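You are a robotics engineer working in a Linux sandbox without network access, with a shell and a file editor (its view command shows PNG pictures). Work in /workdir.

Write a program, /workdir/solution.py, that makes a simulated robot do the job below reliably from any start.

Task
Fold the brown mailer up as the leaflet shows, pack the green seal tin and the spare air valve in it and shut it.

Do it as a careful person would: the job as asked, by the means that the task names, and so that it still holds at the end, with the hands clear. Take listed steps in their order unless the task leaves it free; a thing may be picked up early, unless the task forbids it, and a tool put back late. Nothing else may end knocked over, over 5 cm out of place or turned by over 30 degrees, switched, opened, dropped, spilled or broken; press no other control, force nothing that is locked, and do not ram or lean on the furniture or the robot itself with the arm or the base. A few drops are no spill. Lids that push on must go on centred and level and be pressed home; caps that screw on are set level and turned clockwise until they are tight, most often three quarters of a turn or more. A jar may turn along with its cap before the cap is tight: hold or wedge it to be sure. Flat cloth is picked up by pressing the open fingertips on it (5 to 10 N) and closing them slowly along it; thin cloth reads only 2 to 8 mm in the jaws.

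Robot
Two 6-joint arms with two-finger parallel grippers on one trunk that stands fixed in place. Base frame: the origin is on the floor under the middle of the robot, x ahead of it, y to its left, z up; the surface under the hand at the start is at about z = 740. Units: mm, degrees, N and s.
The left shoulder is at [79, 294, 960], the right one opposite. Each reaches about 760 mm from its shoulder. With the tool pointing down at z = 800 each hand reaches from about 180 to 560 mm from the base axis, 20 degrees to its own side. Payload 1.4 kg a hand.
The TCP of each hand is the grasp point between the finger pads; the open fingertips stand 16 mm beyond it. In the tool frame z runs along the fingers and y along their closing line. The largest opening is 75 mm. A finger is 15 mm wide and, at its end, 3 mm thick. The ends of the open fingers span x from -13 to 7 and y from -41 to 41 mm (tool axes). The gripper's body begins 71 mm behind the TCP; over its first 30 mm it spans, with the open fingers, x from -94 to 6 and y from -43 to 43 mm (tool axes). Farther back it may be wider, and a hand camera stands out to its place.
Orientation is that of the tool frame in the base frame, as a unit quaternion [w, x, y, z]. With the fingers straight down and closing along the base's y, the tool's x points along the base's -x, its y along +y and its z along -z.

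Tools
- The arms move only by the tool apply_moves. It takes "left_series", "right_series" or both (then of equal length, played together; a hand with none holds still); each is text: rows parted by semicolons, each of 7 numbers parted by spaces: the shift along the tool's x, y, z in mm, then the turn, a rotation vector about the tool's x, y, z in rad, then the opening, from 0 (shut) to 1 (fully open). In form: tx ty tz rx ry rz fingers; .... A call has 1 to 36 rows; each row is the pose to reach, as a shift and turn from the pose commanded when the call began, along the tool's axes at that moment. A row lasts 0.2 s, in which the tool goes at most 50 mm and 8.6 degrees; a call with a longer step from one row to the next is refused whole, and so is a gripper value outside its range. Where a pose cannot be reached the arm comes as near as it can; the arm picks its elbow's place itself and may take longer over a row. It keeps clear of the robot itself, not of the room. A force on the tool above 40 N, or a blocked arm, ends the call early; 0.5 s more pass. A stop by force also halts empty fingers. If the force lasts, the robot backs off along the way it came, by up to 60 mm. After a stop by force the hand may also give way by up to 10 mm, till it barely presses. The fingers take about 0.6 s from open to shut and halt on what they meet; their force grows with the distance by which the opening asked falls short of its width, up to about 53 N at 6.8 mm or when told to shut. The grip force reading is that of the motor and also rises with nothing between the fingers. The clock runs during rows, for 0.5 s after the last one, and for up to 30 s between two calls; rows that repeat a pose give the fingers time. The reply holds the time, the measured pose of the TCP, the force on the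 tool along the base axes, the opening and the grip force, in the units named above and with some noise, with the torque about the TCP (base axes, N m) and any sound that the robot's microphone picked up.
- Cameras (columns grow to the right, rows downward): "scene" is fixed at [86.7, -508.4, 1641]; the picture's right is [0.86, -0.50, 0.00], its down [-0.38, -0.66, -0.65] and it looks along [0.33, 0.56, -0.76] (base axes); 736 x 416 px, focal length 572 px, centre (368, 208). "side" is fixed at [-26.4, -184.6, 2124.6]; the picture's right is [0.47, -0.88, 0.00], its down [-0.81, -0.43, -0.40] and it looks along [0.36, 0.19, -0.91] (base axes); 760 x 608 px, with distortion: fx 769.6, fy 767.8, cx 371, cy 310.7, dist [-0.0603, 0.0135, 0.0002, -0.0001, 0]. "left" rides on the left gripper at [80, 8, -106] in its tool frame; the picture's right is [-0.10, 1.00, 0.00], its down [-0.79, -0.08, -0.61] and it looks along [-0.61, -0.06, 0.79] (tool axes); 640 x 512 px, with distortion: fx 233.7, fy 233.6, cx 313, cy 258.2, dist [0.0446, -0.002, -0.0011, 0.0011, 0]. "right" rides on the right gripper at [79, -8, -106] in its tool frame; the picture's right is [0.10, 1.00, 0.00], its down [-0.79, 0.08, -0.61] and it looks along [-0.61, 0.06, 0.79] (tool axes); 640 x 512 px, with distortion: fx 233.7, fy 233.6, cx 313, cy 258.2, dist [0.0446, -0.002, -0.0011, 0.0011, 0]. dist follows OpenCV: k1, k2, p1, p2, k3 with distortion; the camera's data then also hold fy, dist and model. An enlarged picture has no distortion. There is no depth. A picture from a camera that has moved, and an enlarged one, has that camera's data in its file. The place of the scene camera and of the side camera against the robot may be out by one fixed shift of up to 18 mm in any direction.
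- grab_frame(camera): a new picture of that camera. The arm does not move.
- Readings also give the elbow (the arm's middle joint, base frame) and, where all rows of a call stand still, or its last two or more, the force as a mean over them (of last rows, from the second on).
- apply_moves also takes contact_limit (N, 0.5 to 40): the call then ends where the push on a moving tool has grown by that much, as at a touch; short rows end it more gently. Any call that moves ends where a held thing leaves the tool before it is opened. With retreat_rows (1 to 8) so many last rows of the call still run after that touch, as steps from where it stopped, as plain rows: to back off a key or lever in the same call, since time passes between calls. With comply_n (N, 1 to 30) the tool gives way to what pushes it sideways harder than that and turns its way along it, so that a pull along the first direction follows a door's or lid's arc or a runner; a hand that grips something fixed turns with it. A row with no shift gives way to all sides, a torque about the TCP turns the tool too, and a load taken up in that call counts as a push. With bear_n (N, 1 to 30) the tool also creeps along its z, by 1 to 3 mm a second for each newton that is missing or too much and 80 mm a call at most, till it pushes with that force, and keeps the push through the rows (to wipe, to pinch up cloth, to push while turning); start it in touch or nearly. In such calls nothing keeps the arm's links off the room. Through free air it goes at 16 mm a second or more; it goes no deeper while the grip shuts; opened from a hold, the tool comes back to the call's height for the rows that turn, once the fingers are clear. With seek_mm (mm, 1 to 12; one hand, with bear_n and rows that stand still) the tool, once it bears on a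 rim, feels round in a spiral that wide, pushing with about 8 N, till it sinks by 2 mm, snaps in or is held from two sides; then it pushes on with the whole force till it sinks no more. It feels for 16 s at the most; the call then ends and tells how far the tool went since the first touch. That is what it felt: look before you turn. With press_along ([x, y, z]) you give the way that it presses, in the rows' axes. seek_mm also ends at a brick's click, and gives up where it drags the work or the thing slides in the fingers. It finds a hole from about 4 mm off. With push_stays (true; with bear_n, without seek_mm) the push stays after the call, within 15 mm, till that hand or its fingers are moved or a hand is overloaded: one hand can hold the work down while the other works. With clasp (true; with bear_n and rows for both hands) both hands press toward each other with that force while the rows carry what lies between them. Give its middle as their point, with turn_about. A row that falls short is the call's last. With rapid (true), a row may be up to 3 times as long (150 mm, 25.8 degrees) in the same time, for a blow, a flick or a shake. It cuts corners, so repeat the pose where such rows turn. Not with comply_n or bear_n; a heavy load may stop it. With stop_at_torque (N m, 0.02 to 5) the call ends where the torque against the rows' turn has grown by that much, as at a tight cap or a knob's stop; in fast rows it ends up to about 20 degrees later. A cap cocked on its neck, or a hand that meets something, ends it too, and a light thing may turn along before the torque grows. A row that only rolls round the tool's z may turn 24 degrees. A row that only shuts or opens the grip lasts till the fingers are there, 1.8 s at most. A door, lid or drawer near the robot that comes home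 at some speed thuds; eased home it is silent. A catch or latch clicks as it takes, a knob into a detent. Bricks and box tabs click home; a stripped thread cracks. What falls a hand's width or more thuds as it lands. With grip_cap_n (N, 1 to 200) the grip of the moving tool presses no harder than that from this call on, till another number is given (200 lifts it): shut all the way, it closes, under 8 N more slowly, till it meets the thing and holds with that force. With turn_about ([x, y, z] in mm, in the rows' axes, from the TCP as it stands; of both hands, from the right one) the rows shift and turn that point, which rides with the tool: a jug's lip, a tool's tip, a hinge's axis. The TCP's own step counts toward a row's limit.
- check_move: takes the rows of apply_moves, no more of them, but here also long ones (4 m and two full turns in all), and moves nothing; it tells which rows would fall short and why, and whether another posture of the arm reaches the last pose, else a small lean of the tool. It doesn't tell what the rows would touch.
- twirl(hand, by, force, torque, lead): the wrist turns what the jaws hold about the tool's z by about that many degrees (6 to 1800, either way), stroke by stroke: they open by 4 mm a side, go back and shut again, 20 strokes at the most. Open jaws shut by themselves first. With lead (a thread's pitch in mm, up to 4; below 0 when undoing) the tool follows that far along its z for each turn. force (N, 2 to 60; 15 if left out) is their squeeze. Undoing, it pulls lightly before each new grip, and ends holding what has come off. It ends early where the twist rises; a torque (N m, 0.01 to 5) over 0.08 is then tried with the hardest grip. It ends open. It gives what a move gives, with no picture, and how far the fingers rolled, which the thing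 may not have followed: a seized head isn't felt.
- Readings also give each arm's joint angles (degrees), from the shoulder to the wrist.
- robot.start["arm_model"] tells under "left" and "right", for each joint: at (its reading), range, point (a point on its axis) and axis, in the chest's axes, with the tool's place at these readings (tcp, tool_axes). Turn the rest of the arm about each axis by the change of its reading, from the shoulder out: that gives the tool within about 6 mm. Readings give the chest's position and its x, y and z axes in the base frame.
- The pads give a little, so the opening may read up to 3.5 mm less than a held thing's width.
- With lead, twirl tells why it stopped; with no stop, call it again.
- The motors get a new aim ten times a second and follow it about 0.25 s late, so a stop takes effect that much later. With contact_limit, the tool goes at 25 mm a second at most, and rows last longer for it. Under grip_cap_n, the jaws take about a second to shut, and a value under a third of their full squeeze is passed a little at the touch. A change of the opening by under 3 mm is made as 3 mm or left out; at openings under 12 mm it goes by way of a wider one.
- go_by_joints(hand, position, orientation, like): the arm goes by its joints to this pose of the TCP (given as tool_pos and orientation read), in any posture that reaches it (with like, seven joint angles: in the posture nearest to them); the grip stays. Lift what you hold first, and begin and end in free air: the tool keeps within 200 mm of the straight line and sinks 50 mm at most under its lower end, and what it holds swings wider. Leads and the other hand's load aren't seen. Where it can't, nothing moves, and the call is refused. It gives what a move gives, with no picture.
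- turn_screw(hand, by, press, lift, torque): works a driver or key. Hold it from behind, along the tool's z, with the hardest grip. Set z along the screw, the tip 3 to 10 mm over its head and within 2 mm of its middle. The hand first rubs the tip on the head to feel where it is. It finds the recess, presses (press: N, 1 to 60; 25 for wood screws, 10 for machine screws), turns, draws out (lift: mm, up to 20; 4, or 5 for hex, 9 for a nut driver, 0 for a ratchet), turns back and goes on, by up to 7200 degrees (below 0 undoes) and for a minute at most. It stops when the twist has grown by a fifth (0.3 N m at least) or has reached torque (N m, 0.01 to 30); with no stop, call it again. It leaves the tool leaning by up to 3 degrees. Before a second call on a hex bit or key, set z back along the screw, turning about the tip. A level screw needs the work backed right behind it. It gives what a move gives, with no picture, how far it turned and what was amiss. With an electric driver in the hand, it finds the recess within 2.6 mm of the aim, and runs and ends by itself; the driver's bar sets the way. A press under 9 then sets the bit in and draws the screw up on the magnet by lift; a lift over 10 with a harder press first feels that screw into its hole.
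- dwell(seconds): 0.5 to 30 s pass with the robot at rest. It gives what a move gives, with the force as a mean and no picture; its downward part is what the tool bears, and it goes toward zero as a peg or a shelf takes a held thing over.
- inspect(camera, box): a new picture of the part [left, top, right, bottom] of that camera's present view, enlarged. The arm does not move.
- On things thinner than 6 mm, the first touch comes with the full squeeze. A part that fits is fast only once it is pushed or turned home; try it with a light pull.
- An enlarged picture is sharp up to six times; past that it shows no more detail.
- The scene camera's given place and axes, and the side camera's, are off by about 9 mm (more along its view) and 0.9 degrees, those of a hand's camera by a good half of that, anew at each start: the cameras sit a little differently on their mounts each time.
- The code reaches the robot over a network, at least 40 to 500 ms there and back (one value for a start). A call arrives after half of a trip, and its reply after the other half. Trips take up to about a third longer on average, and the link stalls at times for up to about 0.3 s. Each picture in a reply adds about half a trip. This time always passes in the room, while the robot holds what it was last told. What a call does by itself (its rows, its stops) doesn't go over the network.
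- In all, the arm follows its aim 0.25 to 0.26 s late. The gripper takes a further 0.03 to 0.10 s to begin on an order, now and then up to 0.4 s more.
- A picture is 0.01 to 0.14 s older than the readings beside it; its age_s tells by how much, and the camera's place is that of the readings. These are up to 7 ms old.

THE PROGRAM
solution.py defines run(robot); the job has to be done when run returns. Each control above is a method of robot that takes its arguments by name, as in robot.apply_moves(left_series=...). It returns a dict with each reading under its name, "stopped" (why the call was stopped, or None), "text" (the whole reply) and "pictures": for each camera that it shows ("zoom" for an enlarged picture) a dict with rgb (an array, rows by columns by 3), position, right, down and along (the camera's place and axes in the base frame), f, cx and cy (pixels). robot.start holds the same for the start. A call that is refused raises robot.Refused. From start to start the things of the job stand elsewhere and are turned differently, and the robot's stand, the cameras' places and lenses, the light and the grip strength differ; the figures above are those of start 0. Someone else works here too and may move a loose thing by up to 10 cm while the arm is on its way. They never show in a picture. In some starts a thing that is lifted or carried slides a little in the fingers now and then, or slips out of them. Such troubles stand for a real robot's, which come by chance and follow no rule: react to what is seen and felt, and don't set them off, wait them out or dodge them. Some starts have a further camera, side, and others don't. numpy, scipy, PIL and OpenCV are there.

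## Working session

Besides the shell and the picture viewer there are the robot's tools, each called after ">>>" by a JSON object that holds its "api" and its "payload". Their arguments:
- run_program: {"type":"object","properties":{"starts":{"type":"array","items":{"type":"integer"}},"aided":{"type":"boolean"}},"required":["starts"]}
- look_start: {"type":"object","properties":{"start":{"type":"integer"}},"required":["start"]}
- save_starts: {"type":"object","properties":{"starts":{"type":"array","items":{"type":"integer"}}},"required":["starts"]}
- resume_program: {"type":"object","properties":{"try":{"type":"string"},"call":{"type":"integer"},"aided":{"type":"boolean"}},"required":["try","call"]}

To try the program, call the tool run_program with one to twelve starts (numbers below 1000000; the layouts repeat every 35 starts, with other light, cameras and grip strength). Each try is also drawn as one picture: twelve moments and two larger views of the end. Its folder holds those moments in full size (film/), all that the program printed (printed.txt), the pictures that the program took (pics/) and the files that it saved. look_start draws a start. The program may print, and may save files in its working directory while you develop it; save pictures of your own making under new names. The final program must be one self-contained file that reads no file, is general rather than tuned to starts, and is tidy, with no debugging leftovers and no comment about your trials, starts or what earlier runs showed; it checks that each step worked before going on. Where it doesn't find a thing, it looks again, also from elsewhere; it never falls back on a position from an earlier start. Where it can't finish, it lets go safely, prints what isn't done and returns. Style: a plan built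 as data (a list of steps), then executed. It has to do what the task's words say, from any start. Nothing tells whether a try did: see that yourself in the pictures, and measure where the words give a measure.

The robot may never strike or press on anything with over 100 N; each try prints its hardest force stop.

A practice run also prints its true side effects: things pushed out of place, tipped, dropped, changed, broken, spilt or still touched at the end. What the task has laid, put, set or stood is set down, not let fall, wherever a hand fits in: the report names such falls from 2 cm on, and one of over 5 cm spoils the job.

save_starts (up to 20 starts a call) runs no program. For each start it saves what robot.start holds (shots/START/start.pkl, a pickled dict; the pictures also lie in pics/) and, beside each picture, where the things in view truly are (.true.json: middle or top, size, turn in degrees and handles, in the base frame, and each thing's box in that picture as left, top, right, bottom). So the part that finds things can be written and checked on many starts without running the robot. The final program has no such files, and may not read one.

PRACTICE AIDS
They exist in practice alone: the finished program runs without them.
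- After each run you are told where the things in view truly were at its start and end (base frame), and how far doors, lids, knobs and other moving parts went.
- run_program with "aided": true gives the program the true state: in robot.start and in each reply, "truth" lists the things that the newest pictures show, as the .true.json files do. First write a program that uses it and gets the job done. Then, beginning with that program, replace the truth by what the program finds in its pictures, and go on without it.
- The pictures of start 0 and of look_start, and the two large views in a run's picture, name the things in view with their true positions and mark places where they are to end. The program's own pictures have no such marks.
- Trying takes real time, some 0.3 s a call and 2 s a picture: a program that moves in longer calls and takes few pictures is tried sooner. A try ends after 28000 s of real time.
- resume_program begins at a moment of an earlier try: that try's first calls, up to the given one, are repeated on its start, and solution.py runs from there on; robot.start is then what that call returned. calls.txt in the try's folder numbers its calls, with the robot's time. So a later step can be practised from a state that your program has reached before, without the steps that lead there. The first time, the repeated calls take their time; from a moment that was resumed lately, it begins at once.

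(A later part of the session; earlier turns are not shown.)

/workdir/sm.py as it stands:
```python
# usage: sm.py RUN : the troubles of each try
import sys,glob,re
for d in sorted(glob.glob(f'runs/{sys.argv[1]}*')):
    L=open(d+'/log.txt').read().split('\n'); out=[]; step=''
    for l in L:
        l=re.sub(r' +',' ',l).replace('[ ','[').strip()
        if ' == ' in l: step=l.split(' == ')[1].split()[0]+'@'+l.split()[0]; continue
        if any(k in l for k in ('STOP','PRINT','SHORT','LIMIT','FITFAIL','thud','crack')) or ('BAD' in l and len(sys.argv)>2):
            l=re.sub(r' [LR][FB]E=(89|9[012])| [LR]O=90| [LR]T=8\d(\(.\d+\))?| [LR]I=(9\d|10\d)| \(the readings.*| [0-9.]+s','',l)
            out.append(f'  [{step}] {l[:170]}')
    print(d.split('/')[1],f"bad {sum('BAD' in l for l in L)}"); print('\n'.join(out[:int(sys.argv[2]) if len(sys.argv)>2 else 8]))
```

>>> {"api": "run_program", "payload": {"starts": [2,7,8,10,11,12,13,14,15,16], "aided": true}}

```text
start 2: the program ran to its end; ended at 470 s after 267 calls; force stops 0; side effects: parcel right inner is still touched; picture: runs/120_start2/film.png
truly, at the start (base frame, mm): brown mailer middle [374.0, 7.0, 741.0], turned -99.0 degrees; green seal tin middle [331.0, 299.0, 748.0], turned -179.0 degrees; brown mailer inside top [378.0, 6.0, 743.0], turned -99.0 degrees; spare air valve middle [314.0, -303.0, 749.0], turned 92.0 degrees; brown mailer left front ear middle [313.0, 131.0, 741.0], turned to -0.0 degrees (shut 90.0, open 0.0); brown mailer left outer wall middle [394.0, 129.0, 741.0], turned to -0.0 degrees (shut 90.0, open 0.0); brown mailer left wall top middle [400.0, 162.0, 741.0], turned to -0.0 degrees (shut 90.0, open 0.0); brown mailer left inner wall middle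 [405.0, 195.0, 741.0], turned to -0.0 degrees (shut 90.0, open 0.0); brown mailer front wall middle [293.0, 20.0, 741.0], turned to 0.0 degrees (shut 90.0, open 0.0); brown mailer right front ear middle [276.0, -91.0, 741.0], turned to -0.0 degrees (shut 90.0, open 0.0); brown mailer left back ear middle [472.0, 104.0, 741.0], turned to 0.0 degrees (shut 90.0, open 0.0); brown mailer right outer wall middle [354.0, -116.0, 741.0], turned to -0.0 degrees (shut 90.0, open 0.0); brown mailer right wall top middle [348.0, -149.0, 741.0], turned to -0.0 degrees (shut 90.0, open 0.0); brown mailer right inner wall middle [343.0, -182.0, 741.0], turned to -0.0 degrees (shut 90.0, open 0.0); brown mailer back wall middle [455.0, -7.0, 741.0], turned to -0.0 degrees (shut 90.0, open 0.0); brown mailer right back ear middle [435.0, -118.0, 741.0], turned to 0.0 degrees (shut 90.0, open 0.0)
truly, at the end (base frame, mm): brown mailer middle [310.0, 29.0, 787.0], turned -83.0 degrees; green seal tin middle [331.0, 299.0, 748.0], turned -179.0 degrees; brown mailer inside top [314.0, 29.0, 785.0], turned -83.0 degrees; spare air valve middle [381.0, -513.0, 749.0], turned 177.0 degrees; brown mailer right inner wall middle [390.0, -112.0, 840.0], turned to 2.2 degrees (shut 90.0, open 0.0); brown mailer left front ear middle [304.0, 117.0, 830.0], turned to 97.3 degrees (shut 90.0, open 0.0); brown mailer front wall middle [300.0, 30.0, 849.0], turned to 81.7 degrees (shut 90.0, open 0.0); brown mailer right wall top middle [366.0, -97.0, 822.0], turned to 2.7 degrees (shut 90.0, open 0.0); brown mailer left back ear middle [353.0, 124.0, 773.0], turned to 89.6 degrees (shut 90.0, open 0.0); brown mailer back wall middle [371.0, 35.0, 754.0], turned to 67.8 degrees (shut 90.0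, open 0.0); brown mailer right outer wall middle [343.0, -80.0, 805.0], turned to 52.1 degrees (shut 90.0, open 0.0); brown mailer left outer wall middle [296.0, 152.0, 783.0], turned to 1.7 degrees (shut 90.0, open 0.0); brown mailer lid middle [448.0, 45.0, 775.0], turned to -0.1 degrees (shut 90.0, open 0.0); brown mailer right front ear middle [325.0, -55.0, 836.0], turned to 97.6 degrees (shut 90.0, open 0.0); brown mailer left lid wing middle [435.0, 149.0, 772.0], turned to 1.3 degrees (shut 90.0, open 0.0); brown mailer right back ear middle [374.0, -53.0, 778.0], turned to 92.1 degrees (shut 90.0, open 0.0)
truly, parts that move: brown mailer left front ear turns from 90 (shut) to 0 (open) degrees: -0 at the start, -4.9 to 166 on the way, 97.3 at the end; brown mailer left outer wall turns from 90 (shut) to 0 (open) degrees: -0 at the start, -1.4 to 5.6 on the way, 1.7 at the end; brown mailer left wall top turns from 90 (shut) to 0 (open) degrees: -0 at the start, -0 to 1 on the way, 1 at the end; brown mailer left inner wall turns from 90 (shut) to 0 (open) degrees: -0 at the start, -0 to 0.5 on the way, 0.5 at the end; brown mailer front wall turns from 90 (shut) to 0 (open) degrees: 0 at the start, -5.7 to 138.3 on the way, 81.7 at the end; brown mailer right front ear turns from 90 (shut) to 0 (open) degrees: -0 at the start, -4.9 to 167.1 on the way, 97.6 at the end; brown mailer left back ear turns from 90 (shut) to 0 (open) degrees: 0 at the start, -0.2 to 156.1 on the way, 89.6 at the end; brown mailer right outer wall turns from 90 (shut) to 0 (open) degrees: -0 at the start, -1.6 to 75.7 on the way, 52.1 at the end
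roll the right side in: the mailer does not look as it should
NOT DONE 9 roll the right side in

start 7: the program ran to its end; ended at 793 s after 531 calls; force stops 0; side effects: none; picture: runs/120_start7/film.png
truly, at the start (base frame, mm): brown mailer middle [457.0, -72.0, 741.0], turned -95.0 degrees; green seal tin middle [393.0, 269.0, 748.0], turned 175.0 degrees; brown mailer inside top [461.0, -72.0, 743.0], turned -95.0 degrees; spare air valve middle [323.0, -233.0, 749.0], turned 28.0 degrees; brown mailer right front ear middle [367.0, -176.0, 741.0], turned to -0.0 degrees (shut 90.0, open 0.0); brown mailer right outer wall middle [446.0, -195.0, 741.0], turned to -0.0 degrees (shut 90.0, open 0.0); brown mailer right wall top middle [443.0, -229.0, 741.0], turned to -0.0 degrees (shut 90.0, open 0.0); brown mailer right inner wall middle [440.0, -262.0, 741.0], turned to -0.0 degrees (shut 90.0, open 0.0); brown mailer front wall middle [376.0, -64.0, 741.0], turned to 0.0 degrees (shut 90.0, open 0.0); brown mailer right back ear middle [527.0, -191.0, 741.0], turned to 0.0 degrees (shut 90.0, open 0.0); brown mailer back wall middle [539.0, -79.0, 741.0], turned to -0.0 degrees (shut 90.0, open 0.0); brown mailer left front ear middle [387.0, 48.0, 741.0], turned to -0.0 degrees (shut 90.0, open 0.0); brown mailer right lid wing middle [610.0, -191.0, 741.0], turned to 0.0 degrees (shut 90.0, open 0.0); brown mailer left outer wall middle [469.0, 52.0, 741.0], turned to -0.0 degrees (shut 90.0, open 0.0); brown mailer lid middle [619.0, -87.0, 741.0], turned to -0.0 degrees (shut 90.0, open 0.0); brown mailer left back ear middle [548.0, 33.0, 741.0], turned to 0.0 degrees (shut 90.0, open 0.0)
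truly, at the end (base frame, mm): brown mailer middle [442.0, -6.0, 741.0], turned -109.0 degrees; green seal tin middle [449.0, 21.0, 751.0], turned 151.0 degrees; brown mailer inside top [446.0, -8.0, 743.0], turned -109.0 degrees; spare air valve middle [425.0, -38.0, 752.0], turned -17.0 degrees; brown mailer right wall top middle [414.0, -92.0, 802.0], turned to 92.6 degrees (shut 90.0, open 0.0); brown mailer right front ear middle [386.0, -82.0, 771.0], turned to 89.6 degrees (shut 90.0, open 0.0); brown mailer right outer wall middle [412.0, -95.0, 772.0], turned to 89.6 degrees (shut 90.0, open 0.0); brown mailer right inner wall middle [415.0, -88.0, 773.0], turned to 86.7 degrees (shut 90.0, open 0.0); brown mailer right lid wing middle [418.0, -83.0, 778.0], turned to 94.4 degrees (shut 90.0, open 0.0); brown mailer right back ear middle [440.0, -101.0, 770.0], turned to 89.5 degrees (shut 90.0, open 0.0); brown mailer left front ear middle [444.0, 88.0, 771.0], turned to 89.5 degrees (shut 90.0, open 0.0); brown mailer left wall top middle [471.0, 79.0, 803.0], turned to 80.2 degrees (shut 90.0, open 0.0); brown mailer left outer wall middle [472.0, 82.0, 772.0], turned to 89.6 degrees (shut 90.0, open 0.0); brown mailer left inner wall middle [470.0, 75.0, 774.0], turned to 99.0 degrees (shut 90.0, open 0.0); brown mailer left lid wing middle [470.0, 70.0, 778.0], turned to 93.2 degrees (shut 90.0, open 0.0); brown mailer front wall middle [393.0, 10.0, 772.0], turned to 89.2 degrees (shut 90.0, open 0.0)
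truly, parts that move: brown mailer right front ear turns from 90 (shut) to 0 (open) degrees: -0 at the start, -5.7 to 167.9 on the way, 89.6 at the end; brown mailer right outer wall turns from 90 (shut) to 0 (open) degrees: -0 at the start, -1.4 to 90.7 on the way, 89.6 at the end; brown mailer right wall top turns from 90 (shut) to 0 (open) degrees: -0 at the start, -0.2 to 94.1 on the way, 92.6 at the end; brown mailer right inner wall turns from 90 (shut) to 0 (open) degrees: -0 at the start, -0.1 to 111.4 on the way, 86.7 at the end; brown mailer front wall turns from 90 (shut) to 0 (open) degrees: 0 at the start, -5.1 to 138.8 on the way, 89.2 at the end; brown mailer right back ear turns from 90 (shut) to 0 (open) degrees: 0 at the start, -0.1 to 158.4 on the way, 89.5 at the end; brown mailer back wall turns from 90 (shut) to 0 (open) degrees: -0 at the start, -0 to 136.1 on the way, 91.2 at the end; brown mailer left front ear turns from 90 (shut) to 0 (open) degrees: -0 at the start, -5.7 to 164.8 on the way, 89.5 at the end
DONE 793s

start 8: the program ran to its end; ended at 483 s after 304 calls; force stops 1, the hardest at 80 N; side effects: none; picture: runs/120_start8/film.png
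truly, at the start (base frame, mm): brown mailer middle [367.0, -88.0, 741.0], turned -74.0 degrees; green seal tin middle [231.0, 227.0, 748.0], turned -59.0 degrees; brown mailer inside top [371.0, -87.0, 743.0], turned -74.0 degrees; spare air valve middle [278.0, -334.0, 749.0], turned -161.0 degrees; brown mailer left front ear middle [259.0, -1.0, 741.0], turned to -0.0 degrees (shut 90.0, open 0.0); brown mailer left wall top middle [324.0, 64.0, 741.0], turned to -0.0 degrees (shut 90.0, open 0.0); brown mailer left outer wall middle [333.0, 31.0, 741.0], turned to -0.0 degrees (shut 90.0, open 0.0); brown mailer left inner wall middle [315.0, 96.0, 741.0], turned to -0.0 degrees (shut 90.0, open 0.0); brown mailer left back ear middle [414.0, 42.0, 741.0], turned to 0.0 degrees (shut 90.0, open 0.0); brown mailer front wall middle [288.0, -110.0, 741.0], turned to 0.0 degrees (shut 90.0, open 0.0); brown mailer right front ear middle [320.0, -218.0, 741.0], turned to -0.0 degrees (shut 90.0, open 0.0); brown mailer right wall top middle [409.0, -240.0, 741.0], turned to -0.0 degrees (shut 90.0, open 0.0); brown mailer right outer wall middle [400.0, -207.0, 741.0], turned to -0.0 degrees (shut 90.0, open 0.0); brown mailer right inner wall middle [418.0, -272.0, 741.0], turned to -0.0 degrees (shut 90.0, open 0.0); brown mailer back wall middle [446.0, -66.0, 741.0], turned to -0.0 degrees (shut 90.0, open 0.0); brown mailer left lid wing middle [495.0, 56.0, 741.0], turned to 0.0 degrees (shut 90.0, open 0.0)
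truly, at the end (base frame, mm): brown mailer middle [369.0, 1.0, 741.0], turned -77.0 degrees; green seal tin middle [353.0, 286.0, 748.0], turned 16.0 degrees; brown mailer inside top [373.0, 2.0, 743.0], turned -77.0 degrees; spare air valve middle [411.0, -552.0, 749.0], turned -179.0 degrees; brown mailer right front ear middle [355.0, -91.0, 773.0], turned to 97.4 degrees (shut 90.0, open 0.0); brown mailer right back ear middle [427.0, -79.0, 776.0], turned to 87.8 degrees (shut 90.0, open 0.0); brown mailer right outer wall middle [396.0, -120.0, 742.0], turned to 0.3 degrees (shut 90.0, open 0.0); brown mailer front wall middle [314.0, -11.0, 771.0], turned to 81.9 degrees (shut 90.0, open 0.0); brown mailer right wall top middle [403.0, -153.0, 742.0], turned to 0.0 degrees (shut 90.0, open 0.0); brown mailer right lid wing middle [478.0, -81.0, 846.0], turned to 0.2 degrees (shut 90.0, open 0.0); brown mailer right inner wall middle [410.0, -185.0, 742.0], turned to -0.1 degrees (shut 90.0, open 0.0); brown mailer back wall middle [429.0, 15.0, 770.0], turned to 70.8 degrees (shut 90.0, open 0.0); brown mailer lid middle [455.0, 21.0, 846.0], turned to -0.6 degrees (shut 90.0, open 0.0); brown mailer left front ear middle [317.0, 79.0, 773.0], turned to 97.0 degrees (shut 90.0, open 0.0); brown mailer tuck flap middle [480.0, 26.0, 918.0], turned to 0.0 degrees (shut 90.0, open 0.0); brown mailer left back ear middle [388.0, 98.0, 776.0], turned to 89.5 degrees (shut 90.0, open 0.0)
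truly, parts that move: brown mailer left front ear turns from 90 (shut) to 0 (open) degrees: -0 at the start, -5.6 to 166 on the way, 97 at the end; brown mailer left wall top turns from 90 (shut) to 0 (open) degrees: -0 at the start, -0 to 0.1 on the way, 0 at the end; brown mailer left outer wall turns from 90 (shut) to 0 (open) degrees: -0 at the start, -1.5 to 1.4 on the way, 0.7 at the end; brown mailer left inner wall turns from 90 (shut) to 0 (open) degrees: -0 at the start, -0 to -0 on the way, -0 at the end; brown mailer left back ear turns from 90 (shut) to 0 (open) degrees: 0 at the start, -0.2 to 151.7 on the way, 89.5 at the end; brown mailer front wall turns from 90 (shut) to 0 (open) degrees: 0 at the start, -3.4 to 138.7 on the way, 81.9 at the end; brown mailer right front ear turns from 90 (shut) to 0 (open) degrees: -0 at the start, -5.6 to 166.5 on the way, 97.4 at the end; brown mailer right wall top turns from 90 (shut) to 0 (open) degrees: -0 at the start, -0.3 to 0.1 on the way, 0 at the end
hold both walls upright: stopped in row 2 (right hand): the force on the tool passed its limit at 80 N (the readings are from after the stop); the commanded pose is now the measured one
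NOT DONE 8 hold both walls upright

start 10: the program ran to its end; ended at 409 s after 217 calls; force stops 0; side effects: none; picture: runs/120_start10/film.png
truly, at the start (base frame, mm): brown mailer middle [517.0, 24.0, 741.0], turned 73.0 degrees; green seal tin middle [496.0, 315.0, 748.0], turned -101.0 degrees; brown mailer inside top [514.0, 25.0, 743.0], turned 73.0 degrees; spare air valve middle [716.0, -259.0, 749.0], turned -33.0 degrees; brown mailer right lid wing middle [393.0, 172.0, 741.0], turned to 0.0 degrees (shut 90.0, open 0.0); brown mailer right back ear middle [474.0, 156.0, 741.0], turned to 0.0 degrees (shut 90.0, open 0.0); brown mailer lid middle [362.0, 72.0, 741.0], turned to -0.0 degrees (shut 90.0, open 0.0); brown mailer tuck flap middle [289.0, 95.0, 741.0], turned to -0.0 degrees (shut 90.0, open 0.0); brown mailer back wall middle [439.0, 49.0, 741.0], turned to -0.0 degrees (shut 90.0, open 0.0); brown mailer right outer wall middle [554.0, 143.0, 741.0], turned to -0.0 degrees (shut 90.0, open 0.0); brown mailer right wall top middle [564.0, 175.0, 741.0], turned to -0.0 degrees (shut 90.0, open 0.0); brown mailer right inner wall middle [574.0, 207.0, 741.0], turned to -0.0 degrees (shut 90.0, open 0.0); brown mailer left lid wing middle [331.0, -27.0, 741.0], turned to 0.0 degrees (shut 90.0, open 0.0); brown mailer left back ear middle [407.0, -59.0, 741.0], turned to 0.0 degrees (shut 90.0, open 0.0); brown mailer right front ear middle [628.0, 108.0, 741.0], turned to -0.0 degrees (shut 90.0, open 0.0); brown mailer front wall middle [595.0, 0.0, 741.0], turned to 0.0 degrees (shut 90.0, open 0.0)
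truly, at the end (base frame, mm): brown mailer middle [444.0, -48.0, 742.0], turned -179.0 degrees; green seal tin middle [496.0, 315.0, 748.0], turned -101.0 degrees; brown mailer inside top [444.0, -52.0, 743.0], turned -179.0 degrees; spare air valve middle [422.0, -412.0, 749.0], turned 2.0 degrees; brown mailer right lid wing middle [341.0, -148.0, 842.0], turned to -0.2 degrees (shut 90.0, open 0.0); brown mailer tuck flap middle [445.0, -180.0, 911.0], turned to -0.2 degrees (shut 90.0, open 0.0); brown mailer lid middle [445.0, -147.0, 842.0], turned to -0.4 degrees (shut 90.0, open 0.0); brown mailer right back ear middle [332.0, -114.0, 768.0], turned to -1.3 degrees (shut 90.0, open 0.0); brown mailer back wall middle [445.0, -113.0, 769.0], turned to 65.0 degrees (shut 90.0, open 0.0); brown mailer left lid wing middle [549.0, -146.0, 842.0], turned to 1.3 degrees (shut 90.0, open 0.0); brown mailer right front ear middle [331.0, 31.0, 742.0], turned to -0.1 degrees (shut 90.0, open 0.0); brown mailer right wall top middle [286.0, -50.0, 741.0], turned to -0.1 degrees (shut 90.0, open 0.0); brown mailer right outer wall middle [320.0, -49.0, 741.0], turned to -0.7 degrees (shut 90.0, open 0.0); brown mailer right inner wall middle [253.0, -50.0, 740.0], turned to -0.0 degrees (shut 90.0, open 0.0); brown mailer front wall middle [443.0, 33.0, 742.0], turned to -0.4 degrees (shut 90.0, open 0.0); brown mailer left back ear middle [557.0, -111.0, 768.0], turned to 0.0 degrees (shut 90.0, open 0.0)
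truly, parts that move: brown mailer right lid wing turns from 90 (shut) to 0 (open) degrees: 0 at the start, -0.2 to 0 on the way, -0.2 at the end; brown mailer right back ear turns from 90 (shut) to 0 (open) degrees: 0 at the start, -3.3 to 0 on the way, -1.3 at the end; brown mailer lid turns from 90 (shut) to 0 (open) degrees: -0 at the start, -0.7 to 0.9 on the way, -0.4 at the end; brown mailer tuck flap turns from 90 (shut) to 0 (open) degrees: -0 at the start, -0.2 to -0 on the way, -0.2 at the end; brown mailer back wall turns from 90 (shut) to 0 (open) degrees: -0 at the start, -0 to 136.4 on the way, 65 at the end; brown mailer right outer wall turns from 90 (shut) to 0 (open) degrees: -0 at the start, -0.9 to -0 on the way, -0.7 at the end; brown mailer right wall top turns from 90 (shut) to 0 (open) degrees: -0 at the start, -0.1 to -0 on the way, -0.1 at the end; brown mailer right inner wall turns from 90 (shut) to 0 (open) degrees: -0 at the start, -0 to -0 on the way, -0 at the end
raise the back wall: the mailer does not look as it should
raise the back wall: the mailer does not look as it should
raise the back wall: the mailer does not look as it should
NOT DONE 4 raise the back wall

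start 11: the program ran to its end; ended at 570 s after 332 calls; force stops 1, the hardest at 40 N; side effects: none; picture: runs/120_start11/film.png
truly, at the start (base frame, mm): brown mailer middle [380.0, 34.0, 741.0], turned -6.0 degrees; green seal tin middle [268.0, 343.0, 748.0], turned -163.0 degrees; brown mailer inside top [381.0, 38.0, 743.0], turned -6.0 degrees; spare air valve middle [412.0, -256.0, 749.0], turned 95.0 degrees; brown mailer lid middle [397.0, 196.0, 741.0], turned to -0.0 degrees (shut 90.0, open 0.0); brown mailer tuck flap middle [405.0, 272.0, 741.0], turned to -0.0 degrees (shut 90.0, open 0.0); brown mailer left lid wing middle [294.0, 207.0, 741.0], turned to 0.0 degrees (shut 90.0, open 0.0); brown mailer back wall middle [389.0, 116.0, 741.0], turned to -0.0 degrees (shut 90.0, open 0.0); brown mailer left front ear middle [260.0, -34.0, 741.0], turned to -0.0 degrees (shut 90.0, open 0.0); brown mailer left back ear middle [277.0, 126.0, 741.0], turned to 0.0 degrees (shut 90.0, open 0.0); brown mailer right lid wing middle [501.0, 185.0, 741.0], turned to 0.0 degrees (shut 90.0, open 0.0); brown mailer front wall middle [372.0, -47.0, 741.0], turned to 0.0 degrees (shut 90.0, open 0.0); brown mailer left outer wall middle [257.0, 47.0, 741.0], turned to -0.0 degrees (shut 90.0, open 0.0); brown mailer right back ear middle [501.0, 102.0, 741.0], turned to 0.0 degrees (shut 90.0, open 0.0); brown mailer left wall top middle [223.0, 51.0, 741.0], turned to -0.0 degrees (shut 90.0, open 0.0); brown mailer left inner wall middle [190.0, 54.0, 741.0], turned to -0.0 degrees (shut 90.0, open 0.0)
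truly, at the end (base frame, mm): brown mailer middle [411.0, 7.0, 741.0], turned -88.0 degrees; green seal tin middle [268.0, 343.0, 748.0], turned -163.0 degrees; brown mailer inside top [415.0, 8.0, 743.0], turned -88.0 degrees; spare air valve middle [383.0, -410.0, 749.0], turned 177.0 degrees; brown mailer left front ear middle [375.0, 96.0, 773.0], turned to 91.2 degrees (shut 90.0, open 0.0); brown mailer right inner wall middle [416.0, -124.0, 823.0], turned to 1.3 degrees (shut 90.0, open 0.0); brown mailer left back ear middle [446.0, 98.0, 775.0], turned to 91.3 degrees (shut 90.0, open 0.0); brown mailer right wall top middle [416.0, -127.0, 790.0], turned to 45.5 degrees (shut 90.0, open 0.0); brown mailer right front ear middle [381.0, -80.0, 773.0], turned to 98.3 degrees (shut 90.0, open 0.0); brown mailer front wall middle [356.0, 6.0, 771.0], turned to 82.0 degrees (shut 90.0, open 0.0); brown mailer left outer wall middle [408.0, 131.0, 742.0], turned to 0.1 degrees (shut 90.0, open 0.0); brown mailer left lid wing middle [488.0, 114.0, 849.0], turned to 1.2 degrees (shut 90.0, open 0.0); brown mailer right outer wall middle [415.0, -106.0, 764.0], turned to 47.8 degrees (shut 90.0, open 0.0); brown mailer left wall top middle [406.0, 165.0, 742.0], turned to -0.0 degrees (shut 90.0, open 0.0); brown mailer right lid wing middle [496.0, -94.0, 849.0], turned to -1.3 degrees (shut 90.0, open 0.0); brown mailer right back ear middle [451.0, -81.0, 775.0], turned to 91.4 degrees (shut 90.0, open 0.0)
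truly, parts that move: brown mailer lid turns from 90 (shut) to 0 (open) degrees: -0 at the start, -1 to 0.7 on the way, -1 at the end; brown mailer tuck flap turns from 90 (shut) to 0 (open) degrees: -0 at the start, -0 to -0 on the way, 0 at the end; brown mailer left lid wing turns from 90 (shut) to 0 (open) degrees: 0 at the start, 0 to 1.3 on the way, 1.2 at the end; brown mailer back wall turns from 90 (shut) to 0 (open) degrees: -0 at the start, -0 to 136.1 on the way, 75.3 at the end; brown mailer left front ear turns from 90 (shut) to 0 (open) degrees: -0 at the start, -5 to 166.5 on the way, 91.2 at the end; brown mailer left back ear turns from 90 (shut) to 0 (open) degrees: 0 at the start, -0.2 to 154.2 on the way, 91.3 at the end; brown mailer right lid wing turns from 90 (shut) to 0 (open) degrees: 0 at the start, -1.3 to 0.1 on the way, -1.3 at the end; brown mailer front wall turns from 90 (shut) to 0 (open) degrees: 0 at the start, -4.6 to 138.3 on the way, 82 at the end
roll the right side in: stopped in row 2 (right hand): the force on the tool passed its limit at 40 N (the readings are from after the stop); the commanded pose is now the measured one
NOT DONE 9 roll the right side in

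start 12: the program ran to its end; ended at 369 s after 208 calls; force stops 0; side effects: none; picture: runs/120_start12/film.png
truly, at the start (base frame, mm): brown mailer middle [520.0, 1.0, 741.0], turned 47.0 degrees; green seal tin middle [412.0, 335.0, 748.0], turned -68.0 degrees; brown mailer inside top [517.0, 4.0, 743.0], turned 47.0 degrees; spare air valve middle [388.0, -264.0, 749.0], turned -17.0 degrees; brown mailer left inner wall middle [389.0, -138.0, 741.0], turned to -0.0 degrees (shut 90.0, open 0.0); brown mailer left wall top middle [412.0, -114.0, 741.0], turned to -0.0 degrees (shut 90.0, open 0.0); brown mailer left back ear middle [384.0, -26.0, 741.0], turned to 0.0 degrees (shut 90.0, open 0.0); brown mailer left outer wall middle [435.0, -89.0, 741.0], turned to -0.0 degrees (shut 90.0, open 0.0); brown mailer left lid wing middle [330.0, 36.0, 741.0], turned to 0.0 degrees (shut 90.0, open 0.0); brown mailer left front ear middle [502.0, -136.0, 741.0], turned to -0.0 degrees (shut 90.0, open 0.0); brown mailer back wall middle [460.0, 57.0, 741.0], turned to -0.0 degrees (shut 90.0, open 0.0); brown mailer lid middle [401.0, 112.0, 741.0], turned to -0.0 degrees (shut 90.0, open 0.0); brown mailer front wall middle [579.0, -55.0, 741.0], turned to 0.0 degrees (shut 90.0, open 0.0); brown mailer tuck flap middle [345.0, 165.0, 741.0], turned to -0.0 degrees (shut 90.0, open 0.0); brown mailer right back ear middle [538.0, 138.0, 741.0], turned to 0.0 degrees (shut 90.0, open 0.0); leaflet middle [642.0, 448.0, 873.0], turned -87.0 degrees
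truly, at the end (base frame, mm): brown mailer middle [430.0, -54.0, 742.0], turned -175.0 degrees; green seal tin middle [412.0, 335.0, 748.0], turned -68.0 degrees; brown mailer inside top [430.0, -58.0, 743.0], turned -175.0 degrees; spare air valve middle [390.0, -415.0, 749.0], turned 3.0 degrees; brown mailer right lid wing middle [335.0, -162.0, 842.0], turned to 1.4 degrees (shut 90.0, open 0.0); brown mailer tuck flap middle [442.0, -184.0, 911.0], turned to -0.2 degrees (shut 90.0, open 0.0); brown mailer lid middle [439.0, -152.0, 842.0], turned to -0.1 degrees (shut 90.0, open 0.0); brown mailer right back ear middle [324.0, -128.0, 768.0], turned to -0.1 degrees (shut 90.0, open 0.0); brown mailer back wall middle [436.0, -118.0, 769.0], turned to 65.2 degrees (shut 90.0, open 0.0); brown mailer right wall top middle [272.0, -69.0, 742.0], turned to -0.1 degrees (shut 90.0, open 0.0); brown mailer right outer wall middle [306.0, -66.0, 742.0], turned to 0.0 degrees (shut 90.0, open 0.0); brown mailer left lid wing middle [543.0, -142.0, 842.0], turned to 1.3 degrees (shut 90.0, open 0.0); brown mailer right inner wall middle [240.0, -72.0, 742.0], turned to -0.1 degrees (shut 90.0, open 0.0); brown mailer right front ear middle [310.0, 15.0, 742.0], turned to 0.0 degrees (shut 90.0, open 0.0); brown mailer front wall middle [422.0, 27.0, 742.0], turned to -0.4 degrees (shut 90.0, open 0.0); brown mailer left back ear middle [548.0, -107.0, 768.0], turned to 0.0 degrees (shut 90.0, open 0.0)
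truly, parts that move: brown mailer left inner wall turns from 90 (shut) to 0 (open) degrees: -0 at the start, -0 to -0 on the way, 0 at the end; brown mailer left wall top turns from 90 (shut) to 0 (open) degrees: -0 at the start, -0 to -0 on the way, 0 at the end; brown mailer left back ear turns from 90 (shut) to 0 (open) degrees: 0 at the start, -0.2 to 0 on the way, 0 at the end; brown mailer left outer wall turns from 90 (shut) to 0 (open) degrees: -0 at the start, -1.4 to 0.1 on the way, -1.4 at the end; brown mailer left lid wing turns from 90 (shut) to 0 (open) degrees: 0 at the start, 0 to 1.3 on the way, 1.3 at the end; brown mailer left front ear turns from 90 (shut) to 0 (open) degrees: -0 at the start, -0 to 0.1 on the way, 0.1 at the end; brown mailer back wall turns from 90 (shut) to 0 (open) degrees: -0 at the start, -0 to 136.6 on the way, 65.2 at the end; brown mailer lid turns from 90 (shut) to 0 (open) degrees: -0 at the start, -0.2 to 0.8 on the way, -0.1 at the end
raise the back wall: the mailer does not look as it should
raise the back wall: the mailer does not look as it should
raise the back wall: the mailer does not look as it should
NOT DONE 4 raise the back wall

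start 13: the program ran to its end; ended at 528 s after 298 calls; force stops 0; side effects: none; picture: runs/120_start13/film.png
truly, at the start (base frame, mm): brown mailer middle [457.0, -48.0, 741.0], turned -74.0 degrees; green seal tin middle [434.0, 250.0, 748.0], turned 112.0 degrees; brown mailer inside top [461.0, -47.0, 743.0], turned -74.0 degrees; spare air valve middle [337.0, -290.0, 749.0], turned -144.0 degrees; brown mailer left front ear middle [349.0, 38.0, 741.0], turned to -0.0 degrees (shut 90.0, open 0.0); brown mailer right front ear middle [409.0, -178.0, 741.0], turned to -0.0 degrees (shut 90.0, open 0.0); brown mailer left inner wall middle [405.0, 135.0, 741.0], turned to -0.0 degrees (shut 90.0, open 0.0); brown mailer left wall top middle [414.0, 104.0, 741.0], turned to -0.0 degrees (shut 90.0, open 0.0); brown mailer left outer wall middle [423.0, 71.0, 741.0], turned to -0.0 degrees (shut 90.0, open 0.0); brown mailer front wall middle [378.0, -70.0, 741.0], turned to 0.0 degrees (shut 90.0, open 0.0); brown mailer right outer wall middle [490.0, -168.0, 741.0], turned to -0.0 degrees (shut 90.0, open 0.0); brown mailer right wall top middle [499.0, -200.0, 741.0], turned to -0.0 degrees (shut 90.0, open 0.0); brown mailer right inner wall middle [508.0, -232.0, 741.0], turned to -0.0 degrees (shut 90.0, open 0.0); brown mailer left back ear middle [504.0, 82.0, 741.0], turned to 0.0 degrees (shut 90.0, open 0.0); brown mailer right back ear middle [565.0, -135.0, 741.0], turned to 0.0 degrees (shut 90.0, open 0.0); brown mailer back wall middle [536.0, -26.0, 741.0], turned to -0.0 degrees (shut 90.0, open 0.0)
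truly, at the end (base frame, mm): brown mailer middle [396.0, 2.0, 741.0], turned -85.0 degrees; green seal tin middle [388.0, 284.0, 748.0], turned 110.0 degrees; brown mailer inside top [400.0, 3.0, 743.0], turned -85.0 degrees; spare air valve middle [384.0, -474.0, 749.0], turned 180.0 degrees; brown mailer left front ear middle [355.0, 88.0, 773.0], turned to 92.0 degrees (shut 90.0, open 0.0); brown mailer left back ear middle [425.0, 94.0, 775.0], turned to 92.2 degrees (shut 90.0, open 0.0); brown mailer left outer wall middle [385.0, 126.0, 742.0], turned to 0.6 degrees (shut 90.0, open 0.0); brown mailer front wall middle [341.0, -3.0, 771.0], turned to 82.2 degrees (shut 90.0, open 0.0); brown mailer left wall top middle [382.0, 160.0, 742.0], turned to 0.0 degrees (shut 90.0, open 0.0); brown mailer left lid wing middle [466.0, 113.0, 849.0], turned to 1.1 degrees (shut 90.0, open 0.0); brown mailer left inner wall middle [379.0, 192.0, 743.0], turned to -0.0 degrees (shut 90.0, open 0.0); brown mailer back wall middle [455.0, 8.0, 771.0], turned to 75.4 degrees (shut 90.0, open 0.0); brown mailer lid middle [476.0, 9.0, 849.0], turned to -0.4 degrees (shut 90.0, open 0.0); brown mailer right front ear middle [371.0, -87.0, 773.0], turned to 98.0 degrees (shut 90.0, open 0.0); brown mailer tuck flap middle [495.0, 11.0, 923.0], turned to 0.4 degrees (shut 90.0, open 0.0); brown mailer right back ear middle [441.0, -82.0, 775.0], turned to 93.9 degrees (shut 90.0, open 0.0)
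truly, parts that move: brown mailer left front ear turns from 90 (shut) to 0 (open) degrees: -0 at the start, -5.4 to 165.5 on the way, 92 at the end; brown mailer right front ear turns from 90 (shut) to 0 (open) degrees: -0 at the start, -5.4 to 167.1 on the way, 98 at the end; brown mailer left inner wall turns from 90 (shut) to 0 (open) degrees: -0 at the start, -0 to -0 on the way, -0 at the end; brown mailer left wall top turns from 90 (shut) to 0 (open) degrees: -0 at the start, -0 to -0 on the way, 0 at the end; brown mailer left outer wall turns from 90 (shut) to 0 (open) degrees: -0 at the start, -1.4 to 1.2 on the way, 0.6 at the end; brown mailer front wall turns from 90 (shut) to 0 (open) degrees: 0 at the start, -4.8 to 138.6 on the way, 82.2 at the end; brown mailer right outer wall turns from 90 (shut) to 0 (open) degrees: -0 at the start, -1.5 to 2.2 on the way, 0.8 at the end; brown mailer right wall top turns from 90 (shut) to 0 (open) degrees: -0 at the start, -0.1 to -0 on the way, 0 at the end
hold both walls upright: the back wall is not upright
NOT DONE 8 hold both walls upright

start 14: the program ran to its end; ended at 469 s after 269 calls; force stops 0; side effects: none; picture: runs/120_start14/film.png
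truly, at the start (base frame, mm): brown mailer middle [387.0, -119.0, 741.0], turned -116.0 degrees; green seal tin middle [337.0, 240.0, 748.0], turned -3.0 degrees; brown mailer inside top [391.0, -121.0, 743.0], turned -116.0 degrees; spare air valve middle [399.0, -327.0, 749.0], turned -96.0 degrees; brown mailer right wall top middle [317.0, -260.0, 741.0], turned to -0.0 degrees (shut 90.0, open 0.0); brown mailer right inner wall middle [303.0, -290.0, 741.0], turned to -0.0 degrees (shut 90.0, open 0.0); brown mailer right outer wall middle [332.0, -230.0, 741.0], turned to -0.0 degrees (shut 90.0, open 0.0); brown mailer right front ear middle [265.0, -184.0, 741.0], turned to -0.0 degrees (shut 90.0, open 0.0); brown mailer right back ear middle [409.0, -255.0, 741.0], turned to 0.0 degrees (shut 90.0, open 0.0); brown mailer left front ear middle [364.0, 18.0, 741.0], turned to -0.0 degrees (shut 90.0, open 0.0); brown mailer front wall middle [314.0, -83.0, 741.0], turned to 0.0 degrees (shut 90.0, open 0.0); brown mailer right lid wing middle [487.0, -284.0, 741.0], turned to 0.0 degrees (shut 90.0, open 0.0); brown mailer back wall middle [461.0, -155.0, 741.0], turned to -0.0 degrees (shut 90.0, open 0.0); brown mailer left outer wall middle [442.0, -8.0, 741.0], turned to -0.0 degrees (shut 90.0, open 0.0); brown mailer left wall top middle [457.0, 23.0, 741.0], turned to -0.0 degrees (shut 90.0, open 0.0); brown mailer lid middle [533.0, -191.0, 741.0], turned to -0.0 degrees (shut 90.0, open 0.0)
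truly, at the end (base frame, mm): brown mailer middle [410.0, 19.0, 742.0], turned -80.0 degrees; green seal tin middle [372.0, 302.0, 748.0], turned -4.0 degrees; brown mailer inside top [414.0, 19.0, 743.0], turned -80.0 degrees; spare air valve middle [419.0, -529.0, 749.0], turned 180.0 degrees; brown mailer left front ear middle [362.0, 101.0, 773.0], turned to 91.8 degrees (shut 90.0, open 0.0); brown mailer left back ear middle [431.0, 114.0, 775.0], turned to 90.4 degrees (shut 90.0, open 0.0); brown mailer left outer wall middle [388.0, 141.0, 742.0], turned to 0.4 degrees (shut 90.0, open 0.0); brown mailer front wall middle [355.0, 9.0, 771.0], turned to 82.3 degrees (shut 90.0, open 0.0); brown mailer left wall top middle [382.0, 174.0, 742.0], turned to -0.0 degrees (shut 90.0, open 0.0); brown mailer left lid wing middle [470.0, 136.0, 849.0], turned to 0.7 degrees (shut 90.0, open 0.0); brown mailer left inner wall middle [376.0, 207.0, 742.0], turned to -0.0 degrees (shut 90.0, open 0.0); brown mailer back wall middle [468.0, 29.0, 771.0], turned to 75.0 degrees (shut 90.0, open 0.0); brown mailer lid middle [489.0, 33.0, 849.0], turned to -0.4 degrees (shut 90.0, open 0.0); brown mailer right front ear middle [393.0, -72.0, 773.0], turned to 98.2 degrees (shut 90.0, open 0.0); brown mailer tuck flap middle [509.0, 37.0, 923.0], turned to 0.4 degrees (shut 90.0, open 0.0); brown mailer right back ear middle [462.0, -62.0, 776.0], turned to 92.0 degrees (shut 90.0, open 0.0)
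truly, parts that move: brown mailer right wall top turns from 90 (shut) to 0 (open) degrees: -0 at the start, -2.9 to 2.6 on the way, 2 at the end; brown mailer right inner wall turns from 90 (shut) to 0 (open) degrees: -0 at the start, -12.2 to -0 on the way, -7.4 at the end; brown mailer right outer wall turns from 90 (shut) to 0 (open) degrees: -0 at the start, -1.2 to 4.7 on the way, 2.3 at the end; brown mailer right front ear turns from 90 (shut) to 0 (open) degrees: -0 at the start, -5.8 to 167.5 on the way, 98.2 at the end; brown mailer right back ear turns from 90 (shut) to 0 (open) degrees: 0 at the start, -0.6 to 155.5 on the way, 92 at the end; brown mailer left front ear turns from 90 (shut) to 0 (open) degrees: -0 at the start, -5.8 to 166.4 on the way, 91.8 at the end; brown mailer front wall turns from 90 (shut) to 0 (open) degrees: 0 at the start, -1.5 to 138.8 on the way, 82.3 at the end; brown mailer right lid wing turns from 90 (shut) to 0 (open) degrees: 0 at the start, 0 to 0.1 on the way, 0.1 at the end
hold both walls upright: the back wall is not upright
NOT DONE 8 hold both walls upright

start 15: the program ran to its end; ended at 986 s after 532 calls; force stops 0; side effects: none; picture: runs/120_start15/film.png
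truly, at the start (base frame, mm): brown mailer middle [469.0, 28.0, 741.0], turned -122.0 degrees; green seal tin middle [503.0, 329.0, 748.0], turned 103.0 degrees; brown mailer inside top [472.0, 26.0, 743.0], turned -122.0 degrees; spare air valve middle [429.0, -306.0, 749.0], turned 146.0 degrees; brown mailer right front ear middle [341.0, -25.0, 741.0], turned to -0.0 degrees (shut 90.0, open 0.0); brown mailer right inner wall middle [368.0, -134.0, 741.0], turned to -0.0 degrees (shut 90.0, open 0.0); brown mailer right wall top middle [386.0, -106.0, 741.0], turned to -0.0 degrees (shut 90.0, open 0.0); brown mailer right outer wall middle [404.0, -77.0, 741.0], turned to -0.0 degrees (shut 90.0, open 0.0); brown mailer front wall middle [399.0, 71.0, 741.0], turned to 0.0 degrees (shut 90.0, open 0.0); brown mailer right back ear middle [478.0, -110.0, 741.0], turned to 0.0 degrees (shut 90.0, open 0.0); brown mailer back wall middle [539.0, -15.0, 741.0], turned to -0.0 degrees (shut 90.0, open 0.0); brown mailer right lid wing middle [552.0, -146.0, 741.0], turned to 0.0 degrees (shut 90.0, open 0.0); brown mailer left front ear middle [460.0, 166.0, 741.0], turned to -0.0 degrees (shut 90.0, open 0.0); brown mailer lid middle [607.0, -58.0, 741.0], turned to -0.0 degrees (shut 90.0, open 0.0); brown mailer left outer wall middle [534.0, 133.0, 741.0], turned to -0.0 degrees (shut 90.0, open 0.0)
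truly, at the end (base frame, mm): brown mailer middle [435.0, -16.0, 741.0], turned -115.0 degrees; green seal tin middle [438.0, 11.0, 751.0], turned 78.0 degrees; brown mailer inside top [439.0, -18.0, 743.0], turned -115.0 degrees; spare air valve middle [421.0, -42.0, 752.0], turned 153.0 degrees; brown mailer right wall top middle [397.0, -98.0, 803.0], turned to 89.7 degrees (shut 90.0, open 0.0); brown mailer right outer wall middle [396.0, -101.0, 772.0], turned to 89.5 degrees (shut 90.0, open 0.0); brown mailer right front ear middle [371.0, -86.0, 771.0], turned to 89.4 degrees (shut 90.0, open 0.0); brown mailer right inner wall middle [399.0, -95.0, 773.0], turned to 89.6 degrees (shut 90.0, open 0.0); brown mailer right lid wing middle [403.0, -89.0, 778.0], turned to 95.6 degrees (shut 90.0, open 0.0); brown mailer right back ear middle [423.0, -110.0, 770.0], turned to 89.5 degrees (shut 90.0, open 0.0); brown mailer left front ear middle [447.0, 78.0, 771.0], turned to 89.5 degrees (shut 90.0, open 0.0); brown mailer left wall top middle [473.0, 65.0, 803.0], turned to 82.8 degrees (shut 90.0, open 0.0); brown mailer left outer wall middle [475.0, 68.0, 772.0], turned to 89.6 degrees (shut 90.0, open 0.0); brown mailer left lid wing middle [471.0, 56.0, 778.0], turned to 94.2 degrees (shut 90.0, open 0.0); brown mailer left inner wall middle [472.0, 62.0, 774.0], turned to 96.5 degrees (shut 90.0, open 0.0); brown mailer front wall middle [388.0, 5.0, 772.0], turned to 89.2 degrees (shut 90.0, open 0.0)
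truly, parts that move: brown mailer right front ear turns from 90 (shut) to 0 (open) degrees: -0 at the start, -4.6 to 167.7 on the way, 89.4 at the end; brown mailer right inner wall turns from 90 (shut) to 0 (open) degrees: -0 at the start, -0 to 111.2 on the way, 89.6 at the end; brown mailer right wall top turns from 90 (shut) to 0 (open) degrees: -0 at the start, -0 to 96.6 on the way, 89.7 at the end; brown mailer right outer wall turns from 90 (shut) to 0 (open) degrees: -0 at the start, -1.3 to 90.4 on the way, 89.5 at the end; brown mailer front wall turns from 90 (shut) to 0 (open) degrees: 0 at the start, -2 to 138.1 on the way, 89.2 at the end; brown mailer right back ear turns from 90 (shut) to 0 (open) degrees: 0 at the start, -0.1 to 157.2 on the way, 89.5 at the end; brown mailer back wall turns from 90 (shut) to 0 (open) degrees: -0 at the start, -0 to 136.3 on the way, 91.2 at the end; brown mailer right lid wing turns from 90 (shut) to 0 (open) degrees: 0 at the start, 0 to 163.4 on the way, 95.6 at the end
make room: the valve: the valve is not in the jaws
DONE 985s

start 16: the program ran to its end; ended at 397 s after 257 calls; force stops 1, the hardest at 57 N; side effects: none; picture: runs/120_start16/film.png
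truly, at the start (base frame, mm): brown mailer middle [403.0, -91.0, 741.0], turned -87.0 degrees; green seal tin middle [362.0, 218.0, 748.0], turned -40.0 degrees; brown mailer inside top [407.0, -91.0, 743.0], turned -87.0 degrees; spare air valve middle [377.0, -400.0, 749.0], turned -174.0 degrees; brown mailer right front ear middle [329.0, -208.0, 741.0], turned to -0.0 degrees (shut 90.0, open 0.0); brown mailer right inner wall middle [414.0, -281.0, 741.0], turned to -0.0 degrees (shut 90.0, open 0.0); brown mailer right wall top middle [412.0, -249.0, 741.0], turned to -0.0 degrees (shut 90.0, open 0.0); brown mailer right outer wall middle [410.0, -215.0, 741.0], turned to -0.0 degrees (shut 90.0, open 0.0); brown mailer left front ear middle [316.0, 17.0, 741.0], turned to -0.0 degrees (shut 90.0, open 0.0); brown mailer right back ear middle [490.0, -199.0, 741.0], turned to 0.0 degrees (shut 90.0, open 0.0); brown mailer left wall top middle [394.0, 67.0, 741.0], turned to -0.0 degrees (shut 90.0, open 0.0); brown mailer left inner wall middle [392.0, 100.0, 741.0], turned to -0.0 degrees (shut 90.0, open 0.0); brown mailer left outer wall middle [396.0, 33.0, 741.0], turned to -0.0 degrees (shut 90.0, open 0.0); brown mailer front wall middle [321.0, -96.0, 741.0], turned to 0.0 degrees (shut 90.0, open 0.0); brown mailer left back ear middle [477.0, 26.0, 741.0], turned to 0.0 degrees (shut 90.0, open 0.0); brown mailer back wall middle [485.0, -86.0, 741.0], turned to -0.0 degrees (shut 90.0, open 0.0)
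truly, at the end (base frame, mm): brown mailer middle [412.0, 1.0, 741.0], turned -92.0 degrees; green seal tin middle [395.0, 281.0, 748.0], turned -41.0 degrees; brown mailer inside top [416.0, 1.0, 743.0], turned -92.0 degrees; spare air valve middle [376.0, -483.0, 749.0], turned 177.0 degrees; brown mailer right front ear middle [376.0, -85.0, 773.0], turned to 97.6 degrees (shut 90.0, open 0.0); brown mailer right back ear middle [446.0, -90.0, 776.0], turned to 91.1 degrees (shut 90.0, open 0.0); brown mailer right outer wall middle [408.0, -123.0, 742.0], turned to 0.3 degrees (shut 90.0, open 0.0); brown mailer front wall middle [356.0, 3.0, 771.0], turned to 81.8 degrees (shut 90.0, open 0.0); brown mailer right wall top middle [407.0, -157.0, 742.0], turned to -0.0 degrees (shut 90.0, open 0.0); brown mailer right lid wing middle [490.0, -106.0, 848.0], turned to 0.1 degrees (shut 90.0, open 0.0); brown mailer right inner wall middle [406.0, -190.0, 742.0], turned to -0.0 degrees (shut 90.0, open 0.0); brown mailer back wall middle [472.0, -1.0, 771.0], turned to 74.5 degrees (shut 90.0, open 0.0); brown mailer lid middle [494.0, -2.0, 848.0], turned to -0.5 degrees (shut 90.0, open 0.0); brown mailer left front ear middle [381.0, 89.0, 773.0], turned to 97.5 degrees (shut 90.0, open 0.0); brown mailer tuck flap middle [515.0, -3.0, 922.0], turned to 0.0 degrees (shut 90.0, open 0.0); brown mailer left back ear middle [453.0, 88.0, 776.0], turned to 93.1 degrees (shut 90.0, open 0.0)
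truly, parts that move: brown mailer right front ear turns from 90 (shut) to 0 (open) degrees: -0 at the start, -4.8 to 166.8 on the way, 97.6 at the end; brown mailer right inner wall turns from 90 (shut) to 0 (open) degrees: -0 at the start, -0.1 to -0 on the way, -0 at the end; brown mailer right wall top turns from 90 (shut) to 0 (open) degrees: -0 at the start, -0.1 to -0 on the way, -0 at the end; brown mailer right outer wall turns from 90 (shut) to 0 (open) degrees: -0 at the start, -1.4 to 3.3 on the way, 0.3 at the end; brown mailer left front ear turns from 90 (shut) to 0 (open) degrees: -0 at the start, -4.8 to 166.5 on the way, 97.5 at the end; brown mailer right back ear turns from 90 (shut) to 0 (open) degrees: 0 at the start, -0.1 to 156.5 on the way, 91.1 at the end; brown mailer left wall top turns from 90 (shut) to 0 (open) degrees: -0 at the start, -0 to -0 on the way, 0 at the end; brown mailer left inner wall turns from 90 (shut) to 0 (open) degrees: -0 at the start, -0 to -0 on the way, -0 at the end
hold both walls upright: stopped in row 2 (right hand): the force on the tool passed its limit at 57 N (the readings are from after the stop); the commanded pose is now the measured one
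NOT DONE 8 hold both walls upright
```

```bash
cd /workdir && python3 sm.py 120
```

```text
120_start10 bad 7
  [4@152] 193 365 PRINT raise the back wall: the mailer does not look as it should
  [4@152] 202 380 PRINT raise the back wall: the mailer does not look as it should
  [4@152] 211 395 PRINT raise the back wall: the mailer does not look as it should
  [4@152] 217 409 PRINT NOT DONE 4 raise the back wall
120_start11 bad 1
  [9@310] 326 561 STOP roll_side:1638 stopped in row 2 (right hand): the force on the tool passed its limit at 40 N
  [9@310] 326 561 PRINT roll the right side in: stopped in row 2 (right hand): the force on the tool passed its limit at 40 N
  [9@310] 332 570 PRINT NOT DONE 9 roll the right side in
120_start12 bad 6
  [4@157] 184 327 PRINT raise the back wall: the mailer does not look as it should
  [4@157] 193 342 PRINT raise the back wall: the mailer does not look as it should
  [4@157] 202 356 PRINT raise the back wall: the mailer does not look as it should
  [4@157] 208 369 PRINT NOT DONE 4 raise the back wall
120_start13 bad 4
  [8@256] 292 517 PRINT hold both walls upright: the back wall is not upright
  [8@256] 298 527 PRINT NOT DONE 8 hold both walls upright
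120_start14 bad 5
  [8@231] 263 459 PRINT hold both walls upright: the back wall is not upright
  [8@231] 269 468 PRINT NOT DONE 8 hold both walls upright
120_start15 bad 0
  [1@45] 76 132 STOP pick:1293 stopped in row 3 (right hand): the held thing left the tool; the commanded pose is now the measured one
  [1@45] 77 134 PRINT make room: the valve: the valve is not in the jaws
  [19@523] 532 985 PRINT DONE
120_start16 bad 0
  [8@231] 251 390 STOP square_walls:1602 stopped in row 2 (right hand): the force on the tool passed its limit at 57 N
  [8@231] 251 390 PRINT hold both walls upright: stopped in row 2 (right hand): the force on the tool passed its limit at 57 N
  [8@231] 257 397 PRINT NOT DONE 8 hold both walls upright
120_start2 bad 2
  [9@248] 261 458 PRINT roll the right side in: the mailer does not look as it should
  [9@248] 267 470 PRINT NOT DONE 9 roll the right side in
120_start7 bad 8
  [19@522] 531 793 PRINT DONE
120_start8 bad 1
  [8@275] 298 475 STOP square_walls:1602 stopped in row 2 (right hand): the force on the tool passed its limit at 80 N
  [8@275] 298 475 PRINT hold both walls upright: stopped in row 2 (right hand): the force on the tool passed its limit at 80 N
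  [8@275] 304 483 PRINT NOT DONE 8 hold both walls upright
```

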